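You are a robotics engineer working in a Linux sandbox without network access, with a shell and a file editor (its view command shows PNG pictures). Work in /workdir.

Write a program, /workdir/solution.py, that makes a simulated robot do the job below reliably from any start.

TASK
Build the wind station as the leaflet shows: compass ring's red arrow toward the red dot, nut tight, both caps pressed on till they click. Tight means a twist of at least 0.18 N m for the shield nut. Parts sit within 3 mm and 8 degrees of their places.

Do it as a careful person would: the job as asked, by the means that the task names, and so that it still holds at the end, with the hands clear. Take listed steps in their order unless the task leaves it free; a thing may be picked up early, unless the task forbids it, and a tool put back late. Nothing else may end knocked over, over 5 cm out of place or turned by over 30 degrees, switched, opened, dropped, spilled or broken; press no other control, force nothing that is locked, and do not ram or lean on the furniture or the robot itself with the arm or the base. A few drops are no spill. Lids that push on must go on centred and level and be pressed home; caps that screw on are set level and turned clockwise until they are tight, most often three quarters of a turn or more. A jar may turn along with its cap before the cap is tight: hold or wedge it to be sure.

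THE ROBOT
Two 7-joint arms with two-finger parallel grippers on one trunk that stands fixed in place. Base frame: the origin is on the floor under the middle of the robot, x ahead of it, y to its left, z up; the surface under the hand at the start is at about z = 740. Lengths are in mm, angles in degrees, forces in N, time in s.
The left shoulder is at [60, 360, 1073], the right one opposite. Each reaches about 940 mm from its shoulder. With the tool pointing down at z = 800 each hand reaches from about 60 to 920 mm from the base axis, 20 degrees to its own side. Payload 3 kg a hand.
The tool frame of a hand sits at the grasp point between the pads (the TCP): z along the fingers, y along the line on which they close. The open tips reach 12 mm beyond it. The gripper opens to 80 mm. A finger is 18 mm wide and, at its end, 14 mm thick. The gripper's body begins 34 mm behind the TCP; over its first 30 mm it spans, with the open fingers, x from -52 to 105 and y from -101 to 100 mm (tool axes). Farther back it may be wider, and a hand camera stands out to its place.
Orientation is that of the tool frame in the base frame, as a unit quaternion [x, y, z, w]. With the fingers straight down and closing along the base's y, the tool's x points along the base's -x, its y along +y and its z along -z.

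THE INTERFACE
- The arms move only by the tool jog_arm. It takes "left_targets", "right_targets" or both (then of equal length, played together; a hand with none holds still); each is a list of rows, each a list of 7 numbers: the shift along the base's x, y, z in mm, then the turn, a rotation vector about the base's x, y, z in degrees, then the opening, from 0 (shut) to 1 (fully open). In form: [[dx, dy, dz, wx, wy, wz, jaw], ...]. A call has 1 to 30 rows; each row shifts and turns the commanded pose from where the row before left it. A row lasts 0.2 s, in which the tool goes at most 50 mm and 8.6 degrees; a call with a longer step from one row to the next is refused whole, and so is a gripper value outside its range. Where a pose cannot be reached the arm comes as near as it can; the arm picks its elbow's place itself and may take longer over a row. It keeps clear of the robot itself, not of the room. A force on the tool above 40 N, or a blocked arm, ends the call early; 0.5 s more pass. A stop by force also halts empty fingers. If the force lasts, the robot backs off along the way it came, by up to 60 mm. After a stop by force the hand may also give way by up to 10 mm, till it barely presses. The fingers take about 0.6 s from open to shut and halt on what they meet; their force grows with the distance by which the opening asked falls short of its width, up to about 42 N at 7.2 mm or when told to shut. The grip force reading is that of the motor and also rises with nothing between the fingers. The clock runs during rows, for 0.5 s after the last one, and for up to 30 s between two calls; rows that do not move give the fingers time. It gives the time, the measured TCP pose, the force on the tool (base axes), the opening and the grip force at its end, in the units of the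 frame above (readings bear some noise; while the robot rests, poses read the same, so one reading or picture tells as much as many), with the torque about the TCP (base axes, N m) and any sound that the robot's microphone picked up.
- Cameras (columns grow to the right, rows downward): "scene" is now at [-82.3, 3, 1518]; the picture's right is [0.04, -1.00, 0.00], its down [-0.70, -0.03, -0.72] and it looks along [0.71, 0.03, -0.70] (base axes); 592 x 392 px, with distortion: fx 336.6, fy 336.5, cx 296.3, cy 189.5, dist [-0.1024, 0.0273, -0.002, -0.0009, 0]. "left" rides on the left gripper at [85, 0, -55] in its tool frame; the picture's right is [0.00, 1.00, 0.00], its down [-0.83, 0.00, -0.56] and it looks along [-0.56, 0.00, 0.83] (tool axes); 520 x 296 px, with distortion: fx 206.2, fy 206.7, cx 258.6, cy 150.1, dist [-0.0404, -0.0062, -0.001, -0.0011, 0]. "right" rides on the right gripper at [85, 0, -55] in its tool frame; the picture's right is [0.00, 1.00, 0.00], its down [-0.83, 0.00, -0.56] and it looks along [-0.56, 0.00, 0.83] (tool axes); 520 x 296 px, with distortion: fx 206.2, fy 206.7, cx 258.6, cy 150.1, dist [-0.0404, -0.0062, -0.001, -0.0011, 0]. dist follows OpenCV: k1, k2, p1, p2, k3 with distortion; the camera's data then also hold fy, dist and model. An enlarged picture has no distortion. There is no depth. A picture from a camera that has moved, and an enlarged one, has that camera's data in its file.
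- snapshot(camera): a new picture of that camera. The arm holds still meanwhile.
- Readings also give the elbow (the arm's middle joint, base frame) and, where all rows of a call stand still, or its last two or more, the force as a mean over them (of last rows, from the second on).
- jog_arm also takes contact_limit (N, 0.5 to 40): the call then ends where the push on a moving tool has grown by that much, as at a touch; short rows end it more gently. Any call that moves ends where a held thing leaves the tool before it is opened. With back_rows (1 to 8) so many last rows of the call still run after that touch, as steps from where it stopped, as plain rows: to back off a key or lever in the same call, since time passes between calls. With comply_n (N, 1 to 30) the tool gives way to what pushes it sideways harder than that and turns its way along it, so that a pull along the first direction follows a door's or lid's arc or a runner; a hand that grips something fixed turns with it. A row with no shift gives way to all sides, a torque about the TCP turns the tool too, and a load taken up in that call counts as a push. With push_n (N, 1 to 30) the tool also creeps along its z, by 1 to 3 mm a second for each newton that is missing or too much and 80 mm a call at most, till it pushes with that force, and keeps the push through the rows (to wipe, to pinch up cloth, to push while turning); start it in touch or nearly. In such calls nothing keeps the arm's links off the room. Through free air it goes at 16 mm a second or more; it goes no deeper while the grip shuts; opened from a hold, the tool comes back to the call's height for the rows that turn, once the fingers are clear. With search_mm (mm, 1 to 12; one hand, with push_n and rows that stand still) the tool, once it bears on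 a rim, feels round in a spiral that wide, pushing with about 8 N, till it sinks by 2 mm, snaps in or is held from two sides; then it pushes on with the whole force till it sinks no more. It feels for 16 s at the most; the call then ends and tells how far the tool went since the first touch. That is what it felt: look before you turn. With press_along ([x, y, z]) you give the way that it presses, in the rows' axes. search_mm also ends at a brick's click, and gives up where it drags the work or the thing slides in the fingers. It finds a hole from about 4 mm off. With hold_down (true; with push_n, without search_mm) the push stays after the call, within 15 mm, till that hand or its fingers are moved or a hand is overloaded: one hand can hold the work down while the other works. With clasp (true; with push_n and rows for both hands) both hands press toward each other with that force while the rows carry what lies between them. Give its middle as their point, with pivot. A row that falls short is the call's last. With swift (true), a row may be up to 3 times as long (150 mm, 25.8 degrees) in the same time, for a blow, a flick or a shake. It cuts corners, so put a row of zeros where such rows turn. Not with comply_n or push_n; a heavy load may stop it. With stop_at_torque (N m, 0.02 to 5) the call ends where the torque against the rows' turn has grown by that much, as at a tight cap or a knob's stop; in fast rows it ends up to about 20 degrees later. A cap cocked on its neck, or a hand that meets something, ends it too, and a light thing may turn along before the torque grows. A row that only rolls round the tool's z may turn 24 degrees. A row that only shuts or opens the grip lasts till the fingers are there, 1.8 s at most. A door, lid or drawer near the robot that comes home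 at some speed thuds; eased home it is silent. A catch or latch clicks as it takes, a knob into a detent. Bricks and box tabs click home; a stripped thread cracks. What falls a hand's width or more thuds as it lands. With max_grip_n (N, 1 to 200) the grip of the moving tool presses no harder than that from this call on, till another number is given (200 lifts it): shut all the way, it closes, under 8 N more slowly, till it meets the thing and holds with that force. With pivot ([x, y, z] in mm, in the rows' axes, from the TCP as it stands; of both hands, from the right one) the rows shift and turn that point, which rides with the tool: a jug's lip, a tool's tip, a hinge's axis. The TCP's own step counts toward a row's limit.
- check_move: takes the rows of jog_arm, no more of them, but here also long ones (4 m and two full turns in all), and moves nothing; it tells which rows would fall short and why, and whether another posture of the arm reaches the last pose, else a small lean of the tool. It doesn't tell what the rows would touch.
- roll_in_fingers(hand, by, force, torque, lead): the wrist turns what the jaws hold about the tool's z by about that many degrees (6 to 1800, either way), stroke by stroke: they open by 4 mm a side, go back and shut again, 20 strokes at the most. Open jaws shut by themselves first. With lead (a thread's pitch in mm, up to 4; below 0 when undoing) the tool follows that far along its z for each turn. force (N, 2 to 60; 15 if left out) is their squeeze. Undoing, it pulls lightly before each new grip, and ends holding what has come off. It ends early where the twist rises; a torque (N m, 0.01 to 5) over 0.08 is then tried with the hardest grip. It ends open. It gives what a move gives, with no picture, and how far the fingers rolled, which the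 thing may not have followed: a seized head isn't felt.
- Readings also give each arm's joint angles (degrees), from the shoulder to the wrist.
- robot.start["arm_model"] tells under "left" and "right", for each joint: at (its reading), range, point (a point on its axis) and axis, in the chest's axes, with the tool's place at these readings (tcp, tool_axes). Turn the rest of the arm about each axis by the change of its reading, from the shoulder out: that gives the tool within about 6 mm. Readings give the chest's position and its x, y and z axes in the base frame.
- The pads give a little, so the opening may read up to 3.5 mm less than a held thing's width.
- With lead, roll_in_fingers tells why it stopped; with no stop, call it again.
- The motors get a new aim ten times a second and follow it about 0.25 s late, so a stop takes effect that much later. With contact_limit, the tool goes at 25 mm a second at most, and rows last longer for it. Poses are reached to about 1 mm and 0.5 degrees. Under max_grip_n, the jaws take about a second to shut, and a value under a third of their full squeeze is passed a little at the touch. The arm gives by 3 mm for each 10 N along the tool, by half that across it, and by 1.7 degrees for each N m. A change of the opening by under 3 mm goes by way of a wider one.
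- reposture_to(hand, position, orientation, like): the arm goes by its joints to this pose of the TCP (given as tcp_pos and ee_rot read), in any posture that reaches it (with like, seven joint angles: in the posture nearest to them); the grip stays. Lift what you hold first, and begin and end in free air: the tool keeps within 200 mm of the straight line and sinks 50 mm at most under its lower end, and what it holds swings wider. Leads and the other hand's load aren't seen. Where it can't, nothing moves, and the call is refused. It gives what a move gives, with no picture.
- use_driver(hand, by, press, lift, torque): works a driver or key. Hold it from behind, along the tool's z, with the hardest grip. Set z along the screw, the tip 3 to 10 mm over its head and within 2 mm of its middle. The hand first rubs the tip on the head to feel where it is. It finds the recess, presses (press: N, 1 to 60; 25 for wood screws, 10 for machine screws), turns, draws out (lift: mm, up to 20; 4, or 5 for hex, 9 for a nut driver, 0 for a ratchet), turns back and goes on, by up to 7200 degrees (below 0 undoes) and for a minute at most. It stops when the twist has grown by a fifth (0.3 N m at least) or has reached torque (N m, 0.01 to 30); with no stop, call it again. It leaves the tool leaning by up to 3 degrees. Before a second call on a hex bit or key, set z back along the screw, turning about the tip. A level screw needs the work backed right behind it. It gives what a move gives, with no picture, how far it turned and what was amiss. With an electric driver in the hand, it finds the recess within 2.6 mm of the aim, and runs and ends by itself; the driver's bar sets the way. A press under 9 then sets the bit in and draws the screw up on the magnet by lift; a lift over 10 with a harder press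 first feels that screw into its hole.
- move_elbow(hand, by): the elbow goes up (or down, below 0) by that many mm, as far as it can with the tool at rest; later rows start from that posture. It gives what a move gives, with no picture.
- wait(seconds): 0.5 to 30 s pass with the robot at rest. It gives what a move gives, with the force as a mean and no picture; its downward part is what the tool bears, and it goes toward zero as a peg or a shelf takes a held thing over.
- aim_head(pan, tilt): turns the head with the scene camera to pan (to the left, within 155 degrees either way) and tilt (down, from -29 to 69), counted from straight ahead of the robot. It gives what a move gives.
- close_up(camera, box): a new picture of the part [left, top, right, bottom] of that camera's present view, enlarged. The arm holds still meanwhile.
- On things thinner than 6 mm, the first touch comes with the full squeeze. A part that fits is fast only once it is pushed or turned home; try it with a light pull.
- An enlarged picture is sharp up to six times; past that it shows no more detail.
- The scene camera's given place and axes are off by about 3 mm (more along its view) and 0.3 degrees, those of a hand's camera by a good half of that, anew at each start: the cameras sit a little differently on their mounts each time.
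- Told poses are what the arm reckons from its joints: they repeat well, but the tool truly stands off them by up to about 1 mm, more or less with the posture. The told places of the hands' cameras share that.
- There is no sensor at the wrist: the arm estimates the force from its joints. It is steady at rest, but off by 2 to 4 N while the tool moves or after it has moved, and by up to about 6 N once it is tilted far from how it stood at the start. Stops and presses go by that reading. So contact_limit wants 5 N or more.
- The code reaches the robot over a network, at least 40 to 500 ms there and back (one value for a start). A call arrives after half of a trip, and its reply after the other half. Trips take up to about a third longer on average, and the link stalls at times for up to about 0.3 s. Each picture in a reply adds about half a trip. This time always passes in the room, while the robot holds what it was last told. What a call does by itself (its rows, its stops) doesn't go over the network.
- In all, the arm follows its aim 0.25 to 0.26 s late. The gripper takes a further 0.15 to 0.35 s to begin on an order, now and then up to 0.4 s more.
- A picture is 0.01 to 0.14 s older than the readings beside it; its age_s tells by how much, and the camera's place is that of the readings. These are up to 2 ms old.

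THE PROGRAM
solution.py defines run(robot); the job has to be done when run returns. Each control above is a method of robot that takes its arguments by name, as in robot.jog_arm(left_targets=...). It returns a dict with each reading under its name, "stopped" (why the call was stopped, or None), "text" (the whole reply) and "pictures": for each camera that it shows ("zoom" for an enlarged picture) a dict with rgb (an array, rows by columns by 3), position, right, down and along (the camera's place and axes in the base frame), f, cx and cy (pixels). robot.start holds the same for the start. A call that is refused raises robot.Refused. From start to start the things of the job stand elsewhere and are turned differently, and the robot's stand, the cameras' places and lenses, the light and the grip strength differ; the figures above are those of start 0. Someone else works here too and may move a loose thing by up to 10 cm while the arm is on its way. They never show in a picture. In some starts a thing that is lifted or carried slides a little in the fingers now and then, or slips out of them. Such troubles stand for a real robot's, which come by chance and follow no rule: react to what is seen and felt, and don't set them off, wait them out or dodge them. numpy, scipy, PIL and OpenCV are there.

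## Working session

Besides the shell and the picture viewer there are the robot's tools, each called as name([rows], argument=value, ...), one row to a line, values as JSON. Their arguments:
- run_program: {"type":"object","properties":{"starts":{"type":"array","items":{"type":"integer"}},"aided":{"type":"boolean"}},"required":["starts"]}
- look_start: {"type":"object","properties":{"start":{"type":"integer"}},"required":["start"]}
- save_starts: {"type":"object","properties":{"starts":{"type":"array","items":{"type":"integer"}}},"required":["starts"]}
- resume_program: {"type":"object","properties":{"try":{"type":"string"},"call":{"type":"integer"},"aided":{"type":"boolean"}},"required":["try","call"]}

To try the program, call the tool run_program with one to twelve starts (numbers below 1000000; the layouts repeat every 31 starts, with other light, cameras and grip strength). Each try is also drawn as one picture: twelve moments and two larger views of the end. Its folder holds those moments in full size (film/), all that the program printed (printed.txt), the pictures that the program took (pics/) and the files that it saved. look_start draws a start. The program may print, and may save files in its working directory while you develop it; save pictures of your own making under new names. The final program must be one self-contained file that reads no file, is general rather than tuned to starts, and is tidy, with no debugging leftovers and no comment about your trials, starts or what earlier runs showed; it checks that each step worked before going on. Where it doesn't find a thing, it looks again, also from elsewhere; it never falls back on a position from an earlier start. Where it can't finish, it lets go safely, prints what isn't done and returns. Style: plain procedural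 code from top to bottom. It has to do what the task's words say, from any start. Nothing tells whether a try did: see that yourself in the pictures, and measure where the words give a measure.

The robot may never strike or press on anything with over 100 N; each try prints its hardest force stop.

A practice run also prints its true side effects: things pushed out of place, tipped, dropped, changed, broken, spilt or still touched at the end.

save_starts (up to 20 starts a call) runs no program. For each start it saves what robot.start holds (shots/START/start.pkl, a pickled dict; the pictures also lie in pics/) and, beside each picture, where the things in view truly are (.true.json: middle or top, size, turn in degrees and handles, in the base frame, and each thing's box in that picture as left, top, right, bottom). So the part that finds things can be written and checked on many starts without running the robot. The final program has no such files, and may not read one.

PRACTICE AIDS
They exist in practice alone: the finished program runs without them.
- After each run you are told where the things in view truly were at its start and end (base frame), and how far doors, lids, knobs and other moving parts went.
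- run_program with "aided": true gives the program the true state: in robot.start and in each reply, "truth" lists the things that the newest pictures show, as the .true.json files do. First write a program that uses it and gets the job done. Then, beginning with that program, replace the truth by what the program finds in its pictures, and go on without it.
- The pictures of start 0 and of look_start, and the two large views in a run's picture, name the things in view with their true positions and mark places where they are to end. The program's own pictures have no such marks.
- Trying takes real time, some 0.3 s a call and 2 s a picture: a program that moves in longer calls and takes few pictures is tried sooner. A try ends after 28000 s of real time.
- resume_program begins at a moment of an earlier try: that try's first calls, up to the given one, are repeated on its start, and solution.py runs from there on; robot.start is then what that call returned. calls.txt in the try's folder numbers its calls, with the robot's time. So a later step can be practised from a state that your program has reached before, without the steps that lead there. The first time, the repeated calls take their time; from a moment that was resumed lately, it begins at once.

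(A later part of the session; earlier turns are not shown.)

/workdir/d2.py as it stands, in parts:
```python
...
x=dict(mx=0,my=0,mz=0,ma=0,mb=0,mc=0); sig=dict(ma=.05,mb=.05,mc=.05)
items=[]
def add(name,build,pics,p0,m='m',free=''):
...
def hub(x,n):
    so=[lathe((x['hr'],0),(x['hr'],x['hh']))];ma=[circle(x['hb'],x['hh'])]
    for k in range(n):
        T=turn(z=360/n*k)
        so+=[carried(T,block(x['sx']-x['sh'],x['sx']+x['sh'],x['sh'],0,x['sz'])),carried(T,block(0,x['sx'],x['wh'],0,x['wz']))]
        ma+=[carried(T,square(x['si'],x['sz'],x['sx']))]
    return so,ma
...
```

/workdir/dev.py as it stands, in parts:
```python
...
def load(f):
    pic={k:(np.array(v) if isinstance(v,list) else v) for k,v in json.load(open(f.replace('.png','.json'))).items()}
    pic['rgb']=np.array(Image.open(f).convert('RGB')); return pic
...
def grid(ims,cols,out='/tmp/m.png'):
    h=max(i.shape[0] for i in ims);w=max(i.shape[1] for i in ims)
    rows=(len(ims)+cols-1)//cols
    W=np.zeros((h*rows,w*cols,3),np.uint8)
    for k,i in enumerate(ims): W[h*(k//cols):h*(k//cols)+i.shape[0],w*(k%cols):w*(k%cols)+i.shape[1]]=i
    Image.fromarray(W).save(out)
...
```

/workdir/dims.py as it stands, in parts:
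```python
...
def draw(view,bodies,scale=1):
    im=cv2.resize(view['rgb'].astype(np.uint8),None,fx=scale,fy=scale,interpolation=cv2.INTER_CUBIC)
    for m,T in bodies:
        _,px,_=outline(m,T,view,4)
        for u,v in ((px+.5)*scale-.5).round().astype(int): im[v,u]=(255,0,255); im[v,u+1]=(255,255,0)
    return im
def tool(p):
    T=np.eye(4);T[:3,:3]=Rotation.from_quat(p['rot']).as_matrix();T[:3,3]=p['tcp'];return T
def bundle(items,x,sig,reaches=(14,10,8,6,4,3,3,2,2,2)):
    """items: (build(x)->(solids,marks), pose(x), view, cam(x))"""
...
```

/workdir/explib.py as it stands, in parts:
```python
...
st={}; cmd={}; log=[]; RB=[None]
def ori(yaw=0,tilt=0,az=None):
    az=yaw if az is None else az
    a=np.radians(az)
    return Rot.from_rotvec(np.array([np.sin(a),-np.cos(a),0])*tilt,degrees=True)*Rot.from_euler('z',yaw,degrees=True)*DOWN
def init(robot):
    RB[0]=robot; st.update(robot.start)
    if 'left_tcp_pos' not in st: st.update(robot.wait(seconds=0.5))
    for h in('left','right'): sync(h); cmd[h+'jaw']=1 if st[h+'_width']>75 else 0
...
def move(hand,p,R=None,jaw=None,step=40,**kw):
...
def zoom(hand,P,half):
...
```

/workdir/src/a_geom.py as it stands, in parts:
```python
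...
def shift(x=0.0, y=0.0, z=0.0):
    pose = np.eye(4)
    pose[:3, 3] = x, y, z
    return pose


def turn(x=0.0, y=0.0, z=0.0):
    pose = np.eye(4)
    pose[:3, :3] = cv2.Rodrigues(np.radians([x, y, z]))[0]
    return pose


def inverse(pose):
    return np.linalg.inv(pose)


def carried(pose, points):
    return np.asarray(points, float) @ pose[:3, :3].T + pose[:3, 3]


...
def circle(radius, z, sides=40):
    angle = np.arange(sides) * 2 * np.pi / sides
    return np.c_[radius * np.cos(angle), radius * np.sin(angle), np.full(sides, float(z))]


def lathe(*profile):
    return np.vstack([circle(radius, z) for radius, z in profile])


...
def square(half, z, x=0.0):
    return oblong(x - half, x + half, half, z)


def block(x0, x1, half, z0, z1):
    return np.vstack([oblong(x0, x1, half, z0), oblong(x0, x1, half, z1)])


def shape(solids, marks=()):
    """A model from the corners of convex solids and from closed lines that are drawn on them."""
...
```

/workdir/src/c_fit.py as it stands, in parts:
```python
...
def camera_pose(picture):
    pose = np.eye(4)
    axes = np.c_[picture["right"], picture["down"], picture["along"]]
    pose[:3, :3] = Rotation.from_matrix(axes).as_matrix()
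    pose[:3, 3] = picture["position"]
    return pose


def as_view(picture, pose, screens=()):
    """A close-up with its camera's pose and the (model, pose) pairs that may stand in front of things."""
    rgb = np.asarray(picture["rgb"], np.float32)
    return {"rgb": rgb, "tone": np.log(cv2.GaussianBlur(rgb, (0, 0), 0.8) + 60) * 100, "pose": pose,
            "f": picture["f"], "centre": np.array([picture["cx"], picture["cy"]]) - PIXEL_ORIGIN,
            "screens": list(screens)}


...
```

```bash
cd /workdir; grep -n "650. -480" runs/007_start0/printed.txt | cut -c1-140; cat > d5.py <<'EOF'
from d4 import *
for k in('mx','mz','mb','mc'): sig[k]=3 if k in('mx','mz') else .3
x.update(fo=8.8,fx=8.75,ft=12,fb=-5.2,fr=4,fm=13.6,fi=7.6,fg=0); sig.update(fx=0)
def finger(x,w):
    a=np.radians([0,22.5,45,67.5,90]); prof=[(x['fx'],x['fb'])]+[(x['fx']-x['fr']+x['fr']*np.cos(t),x['ft']-x['fr']+x['fr']*np.sin(t)) for t in a]
    so=[]
    for s in(1,-1):
        for y0,y1 in((x['fg'],x['fo']),(x['fo'],x['fm'])):
            so.append(np.array([[sx*px,s*(w/2+y),pz] for px,pz in prof for sx in(1,-1) for y in(y0,y1)]))
        so.append(np.array([[sx*hx,s*(w/2+y),z] for sx in(1,-1) for hx,y,z in((8.75,x['fi'],x['fb']),(8.75,14.6,x['fb']),(10,17.5,-22),(10,25.5,-22))]))
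    return so,[]
for i,w in((15,79.9),(16,79.9),(17,40.1),(18,20.2)):
    C=inverse(tool(L[15]))@camera_pose(L[15])
    cam=lambda x:C@shift(x['mx'],x['my'],x['mz'])@turn(x['ma'],x['mb'],x['mc'])
    items.append((lambda x,w=w:finger(x,w),lambda x:np.eye(4),as_view(L[i],cam(x)),cam))
bundle(items,x,sig);bundle(items,x,sig)
print({k:round(float(v),2) for k,v in x.items() if k[0]!='j' and sig.get(k,1)}); print(cam(x).round(3))
ims=[draw(v,[(shape(*b(x)),p(x))]) for b,p,v,c in items][:4:3]
items.clear(); x.update(mx=-.5,my=-.82,mz=2.32,ma=-.1,mb=-.03,mc=-.04); sig.update({k:0 for k in x})
x.update(bz=22,bl=170,bw=42.5,px=135.4,dr=14,dz=30,ro=3,rz=116,rc=1,rt=2,tz=98,gr=20,gz=40,gq=10.8,gt=64.5,gc=3,gu=10,sr=4,sz=107.5,st=3,sc=1,c0=20,c1=20,cz1=30,c2=13,cz=64.5,dx=34,dd=5)
def beam(x):
    R=shift(x['px']);Lf=shift(-x['px'])
    sp=lambda:lathe((x['sr'],x['gt']),(x['sr'],x['sz']-x['sc']),(x['st'],x['sz']))
    return [block(-x['bl'],x['bl'],x['bw'],0,x['bz']),lathe((x['dr'],x['bz']),(x['dr'],x['dz'])),lathe((x['ro'],x['dz']),(x['ro'],x['rz']-x['rc']),(x['rt'],x['rz'])),
      carried(R,lathe((x['gr'],x['bz']),(x['gr'],x['gz']))),carried(R,np.vstack([square(x['gq'],x['gz']),square(x['gq'],x['gt']-x['gc']),square(x['gu'],x['gt'])])),carried(R,sp()),
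      carried(Lf,lathe((x['c0'],x['bz']),(x['c1'],x['cz1']),(x['c2'],x['gt']))),carried(Lf,sp())],[carried(shift(x['px'],-x['dx']),circle(x['dd'],x['bz'])),circle(x['ro'],x['tz'])]
add('beam',beam,L[22:30],(829.7,-31.3,740,-90.1),free='w')
bundle(items,x,sig);bundle(items,x,sig)
print({k:round(float(v),2) for k,v in x.items() if k[0]!='j' and sig.get(k,1)})
ims+=[draw(v,[(shape(*b(x)),p(x))]) for b,p,v,c in items][:7]
grid(ims,3); pickle.dump((x,sig),open('xb.pkl','wb'))
EOF
python3 d5.py
```

```text
34:[ 650. -480.  850.] | 60.5 [649.0, -478.9, 849.7] F [0.4, -0.5, -1.8] [0.14, 0.1, -0.16] w 79.9 0.0 q [-22, 28, 11, 116, -9, 36, -6] None
35:[ 650. -480.  850.] | 61.8 [649.0, -478.8, 849.7] F [0.0, -0.5, -1.8] [0.1, 0.06, -0.13] w 79.9 0.1 q [-22, 28, 11, 116, -9, 36, -6] None
36:[ 650. -480.  850.] | 64.2 [649.0, -478.9, 849.7] F [-0.1, -0.1, -1.8] [0.07, 0.06, -0.1] w 40.0 0.0 q [-22, 28, 11, 116, -9, 36, -6] Non
37:[ 650. -480.  850.] | 65.5 [649.0, -478.9, 849.7] F [-0.1, -0.2, -1.8] [0.08, 0.03, -0.09] w 40.0 0.0 q [-22, 28, 11, 116, -9, 36, -6] No
38:[ 650. -480.  850.] | 67.5 [649.0, -478.9, 849.7] F [-0.3, -0.5, -1.9] [0.11, 0.04, -0.09] w 20.0 0.1 q [-22, 28, 11, 116, -9, 36, -6] No
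39:[ 650. -480.  850.] | 68.8 [649.0, -478.9, 849.7] F [-0.2, -0.5, -1.8] [0.13, 0.05, -0.08] w 20.0 0.0 q [-22, 28, 11, 116, -9, 36, -6] No
40:[ 650. -480.  850.] | 70.9 [649.0, -478.9, 849.7] F [0.0, -0.6, -1.9] [0.15, 0.06, -0.06] w 0.0 32.4 q [-22, 28, 11, 116, -9, 36, -6] Non
41:[ 650. -480.  850.] | 72.3 [649.0, -478.9, 849.7] F [0.0, -0.5, -1.9] [0.14, 0.05, -0.06] w 0.0 32.5 q [-22, 28, 11, 116, -9, 36, -6] Non
43:[ 650. -480.  850.] | 74.5 [649.0, -478.9, 849.7] F [-0.1, -0.3, -1.6] [0.11, 0.05, -0.07] w 79.9 0.1 q [-22, 28, 11, 116, -9, 36, -6] No
{'mx': 0.19, 'mz': 3.6, 'mb': -0.08, 'mc': 0.02, 'fo': 9.22, 'ft': 12.89, 'fb': -4.46, 'fr': 4.3, 'fm': 14.14, 'fi': 7.99, 'fg': -0.14}
[[-1.0000e-03 -8.2500e-01 -5.6400e-01  8.3937e+01]
 [ 1.0000e+00 -1.0000e-03 -1.0000e-03 -4.5000e-01]
 [ 0.0000e+00 -5.6400e-01  8.2500e-01 -5.0703e+01]
 [ 0.0000e+00  0.0000e+00  0.0000e+00  1.0000e+00]]
{'bz': 24.26, 'bl': 167.95, 'bw': 43.29, 'px': 134.85, 'dr': 14.06, 'dz': 30.08, 'ro': 2.85, 'rz': 115.78, 'rc': 1.23, 'rt': 2.04, 'tz': 99.07, 'gr': 19.88, 'gz': 38.45, 'gq': 10.95, 'gt': 64.79, 'gc': 3.0, 'gu': 11.06, 'sr': 3.98, 'sz': 108.03, 'st': 2.59, 'sc': 0.99, 'c0': 20.32, 'c1': 18.97, 'cz1': 33.71, 'c2': 10.21, 'cz': 64.5, 'dx': 36.9, 'dd': 5.03, 'beam_x': 830.24, 'beam_y': -31.43, 'beam_w': -90.24}
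```

View /tmp/m.png

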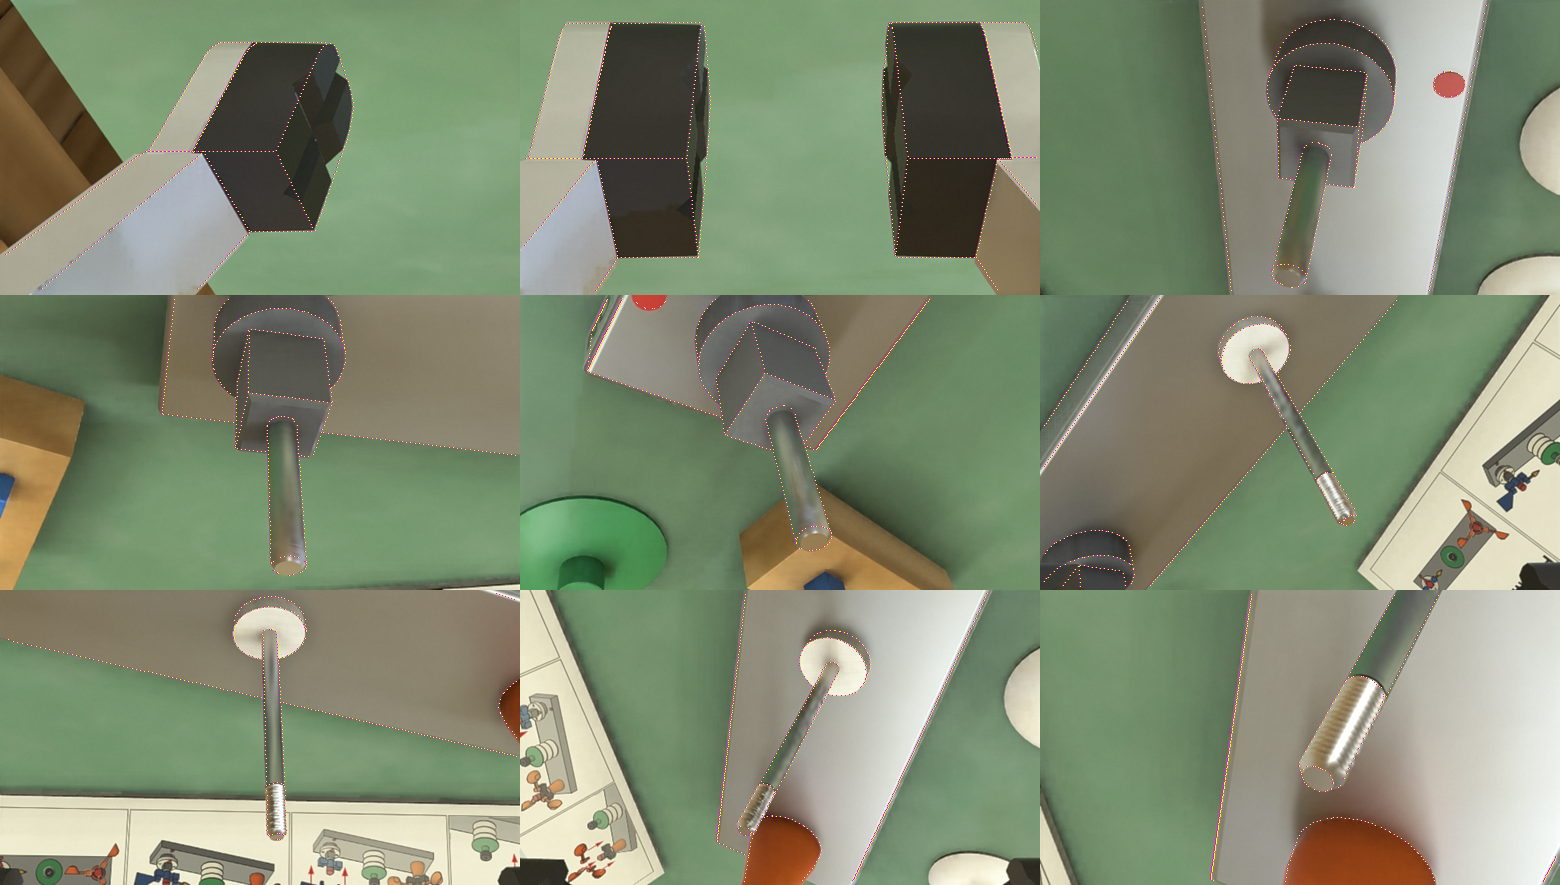

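```bash
cd /workdir; cat > d6.py <<'EOF'
from d4 import *
def rep():
    print({k:round(float(v),2) for k,v in x.items() if k[0]!='j' and sig.get(k,1)}); sig.update({k:0 for k in x})
ims=[]
def done(idx):
    bundle(items,x,sig);bundle(items,x,sig,(6,4,3,3,2,2)); rep()
    for i in idx: b,p,v,c=items[i]; ims.append(draw(v,[(shape(*b(x)),p(x))]))
    items.clear()
def poseonly():
    s2=dict(sig); s2.update({k:0 for k in x if '_' not in k and k[0] not in 'jl'}); bundle(items,x,s2,(25,25,20,15,10,8))
# nut
x.update(nt=14.3,nh=10,ni=3.2,nr=15,nk=9)
add('nut',lambda x:([lathe((1,0),(x['nt'],x['nh']))],[circle(x['ni'],x['nh'])]),L[0:4],(670,-388,740,0)); done([1])
# vane parts, origin under the head
x.update(hw=6.4,hz=10.5,pr=2.8,pc=5,p1=22,p2=5.5,p3=29,p4=47)
def ptr(x):
    T=shift(z=x['pc'])@turn(y=90)
    return [block(-x['hw'],x['hw'],x['hw'],0,x['hz']),carried(T,lathe((x['pr'],x['hw']),(x['pr'],x['p1']))),carried(T,lathe((x['p2'],x['p1']),(x['p2'],x['p3']),(.5,x['p4'])))],[]
add('ptr',ptr,[L[30],L[31],L[33]],(912.2,-259.3,770.3,-106,3),free='wt'); done([0,1])
x.update(t0=2,t1=11,ta=62,tb=2,tc=70,td=46,te=46,tf=45,th=1.5)
def tail(x):
    return [block(-x['hw'],x['hw'],x['hw'],0,x['hz']),np.array([[a,s*x['th'],b] for s in(1,-1) for a,b in((6.4,x['t0']),(6.4,x['t1']),(x['ta'],x['tb']),(x['tc'],x['td']),(x['te'],x['tf']))])],[]
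add('tail',tail,[L[30],L[32],L[33]],(970,-274.7,770.3,-106,3),free='wt'); done([0,1])
x.update(vl=55,vw=22,vz=30)
add('vr',lambda x:([block(-x['vw'],x['vw'],x['vl'],0,x['vz'])],[]),L[30:34],(941,-267,740,-106),free='w'); done([3])
# left camera
x.update(lx=0,ly=0,lz=0,la=0,lb=0,lc=0);sig.update(la=0,lb=0,lc=0)
x.update(hr=9.5,hh=24,hb=4.15,sx=25.6,sh=8.4,sz=18,wh=5,wz=14,si=4.4); sig.update(hr=0,hh=0,sz=0)
add('pl',lambda x:([lathe((31,2.3),(9.5,9.3)),lathe((9.5,9.3),(9.5,23))],[circle(3.2,23)]),L4[0:2],(717,106,740,0),m='l'); poseonly()
add('rh',lambda x:hub(x,3),L4[2:4],(622,163.5,740,-76),m='l',free='w'); poseonly(); done([2])
x.update(br=11,bh=7,b1=10.4,b2=9,b3=6.1,b4=4.2)
add('be',lambda x:([lathe((x['br'],0.5),(x['br'],x['bh']-.6),(x['b1'],x['bh']))],[circle(x[k],x['bh']) for k in('b2','b3','b4')]),L4[4:5],(636,63,750,0),m='l'); poseonly(); done([0])
x.update(cr=10.5,ch=14,cg=9.5)
add('cap',lambda x:([lathe((x['cr'],0),(x['cr'],x['ch']))],[circle(x['cr'],x['cg'])]),L4[5:6],(621,-35,750,0),m='l'); poseonly(); done([0])
x.update(aw=2.5,a0=2.5,a1=8.5,cx=46.5,cz=5.3,c0=21.3,y0=4,c1=20,y1=-2,c2=8,y2=-19)
def scoop(x):
    T=shift(x['cx'],0,x['cz'])@turn(x=-90)
    return [block(-x['hw'],x['hw'],x['hw'],0,x['hz']),block(0,28,x['aw'],x['a0'],x['a1']),carried(T,lathe((x['c0'],x['y0']),(x['c2'],x['y2'])))],[carried(T,circle(x['c1'],x['y0']))]
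x.update(c1=19.5)
Dl=shift(x['lx'],x['ly'],x['lz'])
def Q(p):
    T=camera_pose(p)@Dl
    return dict(p,position=T[:3,3])
hd=tri([(Q(L4[6]),np.array([149,901-708])/1.2),(Q(L4[7]),np.array([848-624,784-708])/1.2),(Q(L4[8]),np.array([1666-1248,802-708])/1.2)]); print(hd)
add('sc',scoop,L4[6:9],(hd[0],hd[1]-.5,770.3,102,3),m='l',free='wt'); bundle(items,x,sig,(25,20,15)); done([0,1,2])
x.update(k0=20,k1=19,kz=34,k2=12,k3=17,ky=45)
add('cone',lambda x:([lathe((x['k0'],24),(x['k1'],34),(x['k3'],45),(x['k2'],65)),lathe((4,65),(4,107),(2.6,108))],[]),L[34:38],(830.8,103.5,740,0),m='l'); poseonly(); done([0,1,3])
grid(ims,3)
EOF
python3 d6.py
```

```text
{'nt': 14.9, 'nh': 10.41, 'ni': 2.32, 'nr': 15.0, 'nk': 9.0, 'nut_x': 670.06, 'nut_y': -387.95}
{'hw': 6.4, 'hz': 11.12, 'pr': 2.94, 'pc': 5.55, 'p1': 23.85, 'p2': 5.73, 'p3': 32.21, 'p4': 48.48, 'ptr_x': 912.53, 'ptr_y': -258.55, 'ptr_w': -105.94, 'ptr_t': 2.61, 'ptr_s': 0.03}
{'t0': 2.87, 't1': 10.48, 'ta': 61.63, 'tb': -0.04, 'tc': 70.47, 'td': 44.35, 'te': 46.7, 'tf': 44.43, 'th': 1.49, 'tail_x': 970.0, 'tail_y': -275.1, 'tail_w': -105.94, 'tail_t': 1.96, 'tail_s': 0.04}
{'vl': 54.82, 'vw': 21.94, 'vz': 29.44, 'vr_x': 941.3, 'vr_y': -266.27, 'vr_w': -105.96}
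{'lx': 1.14, 'ly': -0.25, 'lz': -0.99, 'hb': 4.11, 'sx': 25.8, 'sh': 8.4, 'wh': 4.94, 'wz': 13.87, 'si': 4.32, 'pl_x': 716.22, 'pl_y': 105.56, 'rh_x': 622.73, 'rh_y': 158.62, 'rh_w': -76.32}
{'br': 10.86, 'bh': 7.69, 'b1': 10.41, 'b2': 8.9, 'b3': 6.06, 'b4': 4.15, 'be_x': 633.96, 'be_y': 62.52}
{'cr': 10.78, 'ch': 12.06, 'cg': 8.5, 'cap_x': 623.05, 'cap_y': -36.32}
[708.37865944 280.77268531 781.11202955]
{'aw': 2.34, 'a0': 2.52, 'a1': 8.12, 'cx': 47.02, 'cz': 4.71, 'c0': 21.07, 'y0': 3.25, 'c1': 21.02, 'y1': -2.0, 'c2': 9.1, 'y2': -16.56, 'sc_x': 708.74, 'sc_y': 280.32, 'sc_w': 101.61, 'sc_t': 3.19, 'sc_s': -0.81}
{'k0': 20.33, 'k1': 19.55, 'kz': 34.0, 'k2': 12.99, 'k3': 17.0, 'ky': 45.0, 'cone_x': 830.01, 'cone_y': 103.66}
```

View /tmp/m.png

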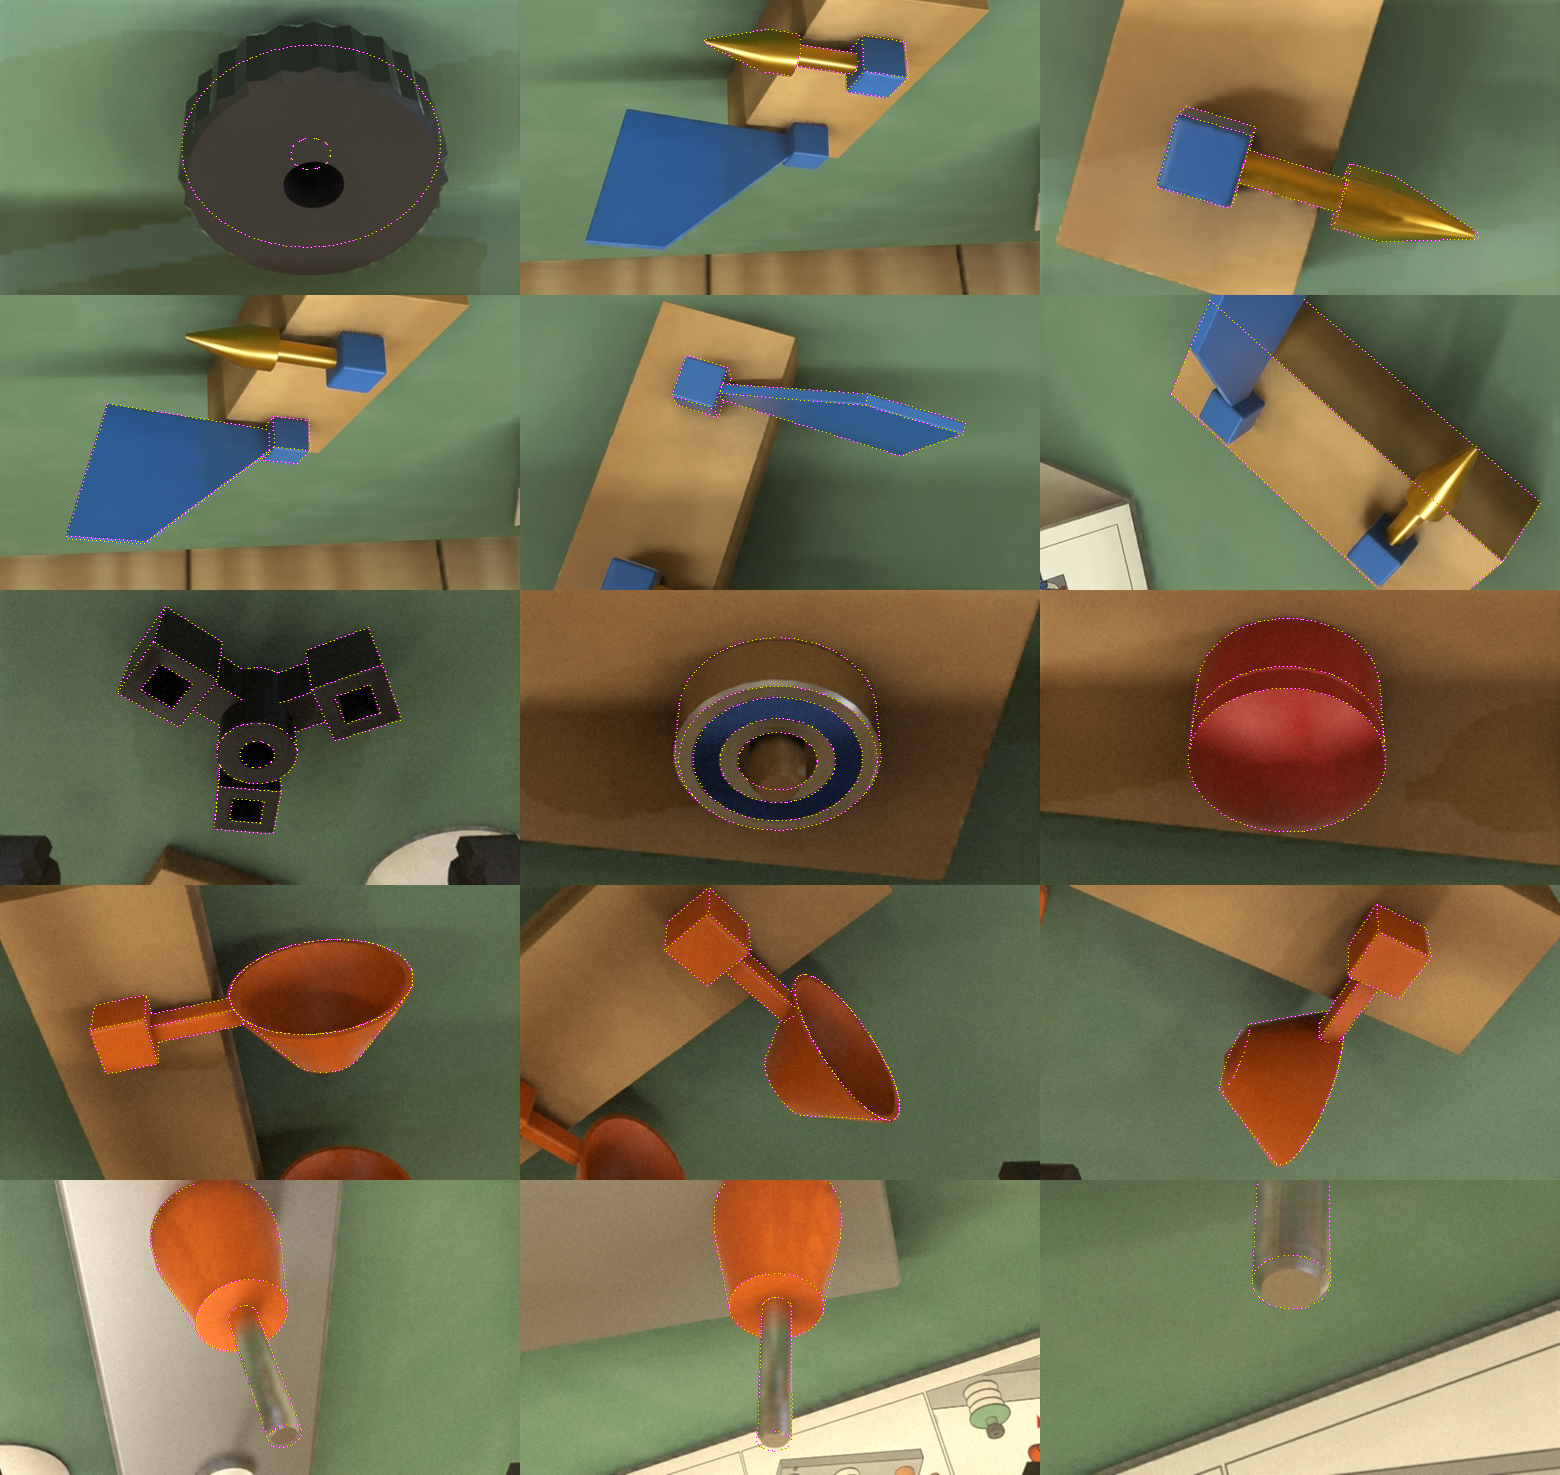

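```bash
cd /workdir; cat > d7.py <<'EOF'
from d4 import *
x.update(nt=14.3,nh=14.5,ni=3.2,nr=14.7,nk=4)
add('nut',lambda x:([lathe((1,0),(x['nt'],x['nh']))],[circle(x['ni'],x['nh'])]),L[0:4],(670,-388,740,0))
bundle(items,x,sig);bundle(items,x,sig); items.clear()
add('nut',lambda x:([lathe((x['nr'],x['nk']),(x['nr'],x['nh']-1.2)),lathe((x['nt'],x['nh']-1.2),(x['nt'],x['nh']))],[circle(x['ni'],x['nh'])]),L[0:4],(670,-388,740,0))
print({k:round(float(v),2) for k,v in x.items() if k[0]!='j' and sig.get(k,1)})
bundle(items,x,sig);bundle(items,x,sig)
print({k:round(float(v),2) for k,v in x.items() if k[0]!='j' and sig.get(k,1)},[v['q'] for _,_,v,_ in items])
p=load('runs/003_start0/pics/013_zoom.png')
for uv,z in(((953,802),750),((1472,873),750),((926,900),750),((1461,972),750),((1004,843),757),((1134,861),757),((1268,870),764),((1402,888),764)): print(onz(p,(np.array(uv)-[828,550])/1.4,z).round(1))
EOF
python3 d7.py
cat > src/b_models.py <<'EOF'

# ---------------------------------------------------------------- the kit

POST_X = 135.0
SOCKET_X, SOCKET_Z = 25.7, 18.0
PEG = 15.0


def dish_shape(radius):
    return shape([lathe((radius - 0.6, 0), (radius, 2.3), (9.5, 9.3)), lathe((9.5, 9.3), (9.5, 23))],
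                 [circle(3.2, 23)])


def nut_shape():
    return shape([lathe((8, 0), (8, 4)), lathe((14.7, 4), (14.7, 13), (14.0, 14))], [circle(3.2, 14)])


def ring_shape():
    arrows = [np.array([[14, -8, 10], [28, 0, 10], [14, 8, 10]], float)]
    arrows += [carried(turn(z=angle), [[18, -3, 10], [27, 0, 10], [18, 3, 10]]) for angle in (90, 180, 270)]
    return shape([lathe((29, 0), (29, 10))], [square(11.25, 10)] + arrows)


def bearing_shape():
    return shape([lathe((11, 0), (11, 6.4), (10.5, 7))], [circle(radius, 7) for radius in (9, 6.1, 4.2)])


def cap_shape():
    return shape([lathe((10.6, 0), (10.6, 13.5), (7, 15), (3, 15.8))])


def hub_shape(arms):
    solids, marks = [lathe((9.5, 0), (9.5, 23.7))], [circle(4.15, 23.7)]
    for angle in np.arange(arms) * 360 / arms:
        solids += [carried(turn(z=angle), block(SOCKET_X - 8.4, SOCKET_X + 8.4, 8.4, 0, SOCKET_Z)),
                   carried(turn(z=angle), block(0, SOCKET_X, 5, 0, 14))]
        marks.append(carried(turn(z=angle), square(4.35, SOCKET_Z, SOCKET_X)))
    return shape(solids, marks)


def arm_shape(solids, marks=()):
    """A part that plugs into a hub: a square head over a peg, and whatever reaches out from it along x."""
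    return shape([block(-6.4, 6.4, 6.4, 0, 11), block(-4, 4, 4, -PEG, 0)] + solids, marks)


def scoop_shape():
    cup = shift(47, 0, 5) @ turn(x=-90)
    return arm_shape([block(0, 28, 2.4, 2.6, 8.3), carried(cup, lathe((21.1, 3.3), (9.1, -16.6), (0.5, -19.5)))])


def pointer_shape():
    axis = shift(z=5.5) @ turn(y=90)
    return arm_shape([carried(axis, lathe((3, 6.4), (3, 24))),
                      carried(axis, lathe((5.8, 24), (5.8, 32.2), (0.5, 48.5)))])


def tail_shape():
    fin = ((6.4, 2.9), (6.4, 10.5), (61.6, 0), (70.5, 44.4), (46.7, 44.4))
    return arm_shape([np.array([[x, y, z] for y in (-1.5, 1.5) for x, z in fin])])


def beam_shape():
    spindle = lathe((4, 65), (4, 107), (2.7, 108))
    left = [lathe((20.3, 24), (19.5, 34), (13, 65)), spindle]
    right = [lathe((20, 24), (20, 38.5)), block(-10.95, 10.95, 10.95, 38.5, 65), spindle]
    middle = [block(-168, 168, 43.3, 0, 24), lathe((14, 24), (14, 30)), lathe((2.9, 30), (2.9, 114.8), (2, 116))]
    return shape(middle + [solid - [POST_X, 0, 0] for solid in left] + [solid + [POST_X, 0, 0] for solid in right],
                 [circle(5, 24) + [POST_X, -37, 0]])


def finger_shape(opening):
    """Both fingers in the tool frame."""
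    arc = np.radians([0, 22.5, 45, 67.5, 90])
    profile = [(8.75, -5.35)] + list(zip(4.45 + 4.3 * np.cos(arc), 7.7 + 4.3 * np.sin(arc)))
    halves = [[(x, y, z) for x, z in profile for y in layer] for layer in ((0, 9.2), (9.2, 14.1))]
    halves.append([(8.75, 8, -5.35), (8.75, 14.6, -5.35), (10, 17.5, -22.9), (10, 25.5, -22.9)])
    return shape([np.array([[flip * x, side * (opening / 2 + y), z] for x, y, z in half for flip in (1, -1)])
                  for half in halves for side in (1, -1)])


MODELS = {
    "beam": beam_shape(), "shield plate": dish_shape(31), "shield roof": dish_shape(36), "shield nut": nut_shape(),
    "compass ring": ring_shape(), "bearing": bearing_shape(), "cap": cap_shape(), "rotor hub": hub_shape(3),
    "vane hub": hub_shape(2), "scoop": scoop_shape(), "pointer": pointer_shape(), "tail": tail_shape(),
    "scoop rack": shape([block(-22, 22, 110, 0, 30)]), "vane rack": shape([block(-22, 22, 55, 0, 30)]),
    "tray": shape([block(-99, 99, 25, 0, 10)]),
}

EOF
cat > e.py <<'EOF'
def run(robot):
    init(robot); cmd['scene']=robot.start['pictures']['scene']
    for h,s in(('left',1),('right',-1)):
        move(h,[480,500*s,980],ori(-90*s))
    for y in (290,-30,-350): zoom('scene',[770,y,750],165)
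    for h in('left','right'):
        r=robot.close_up(camera=h,box=[120,170,400,290]); pic=dict(r['pictures']['zoom'],tcp=np.array(st[h+'_tcp_pos']),rot=st[h+'_ee_rot'],cam=h,w=st[h+'_width']); log.append(pic)
    pickle.dump(log,open('log.pkl','wb'))
EOF
cat explib.py e.py > solution.py
```

```text
{'nt': 14.78, 'nh': 15.12, 'ni': 2.96, 'nr': 14.7, 'nk': 4.0, 'nut_x': 670.0, 'nut_y': -388.0}
{'nt': 14.52, 'nh': 15.74, 'ni': 3.26, 'nr': 14.78, 'nk': 6.07, 'nut_x': 669.84, 'nut_y': -387.96} [np.float32(0.3319487), np.float32(0.34017915), np.float32(0.36288458), np.float32(0.34472018)]
[665.1  82.1 750. ]
[ 634.9 -116.2  750. ]
[613.7  88.6 750. ]
[ 585.5 -109.1  750. ]
[637.4  60.6 757. ]
[629.9  11.3 757. ]
[620.6 -38.5 764. ]
[613.4 -87.8 764. ]
```

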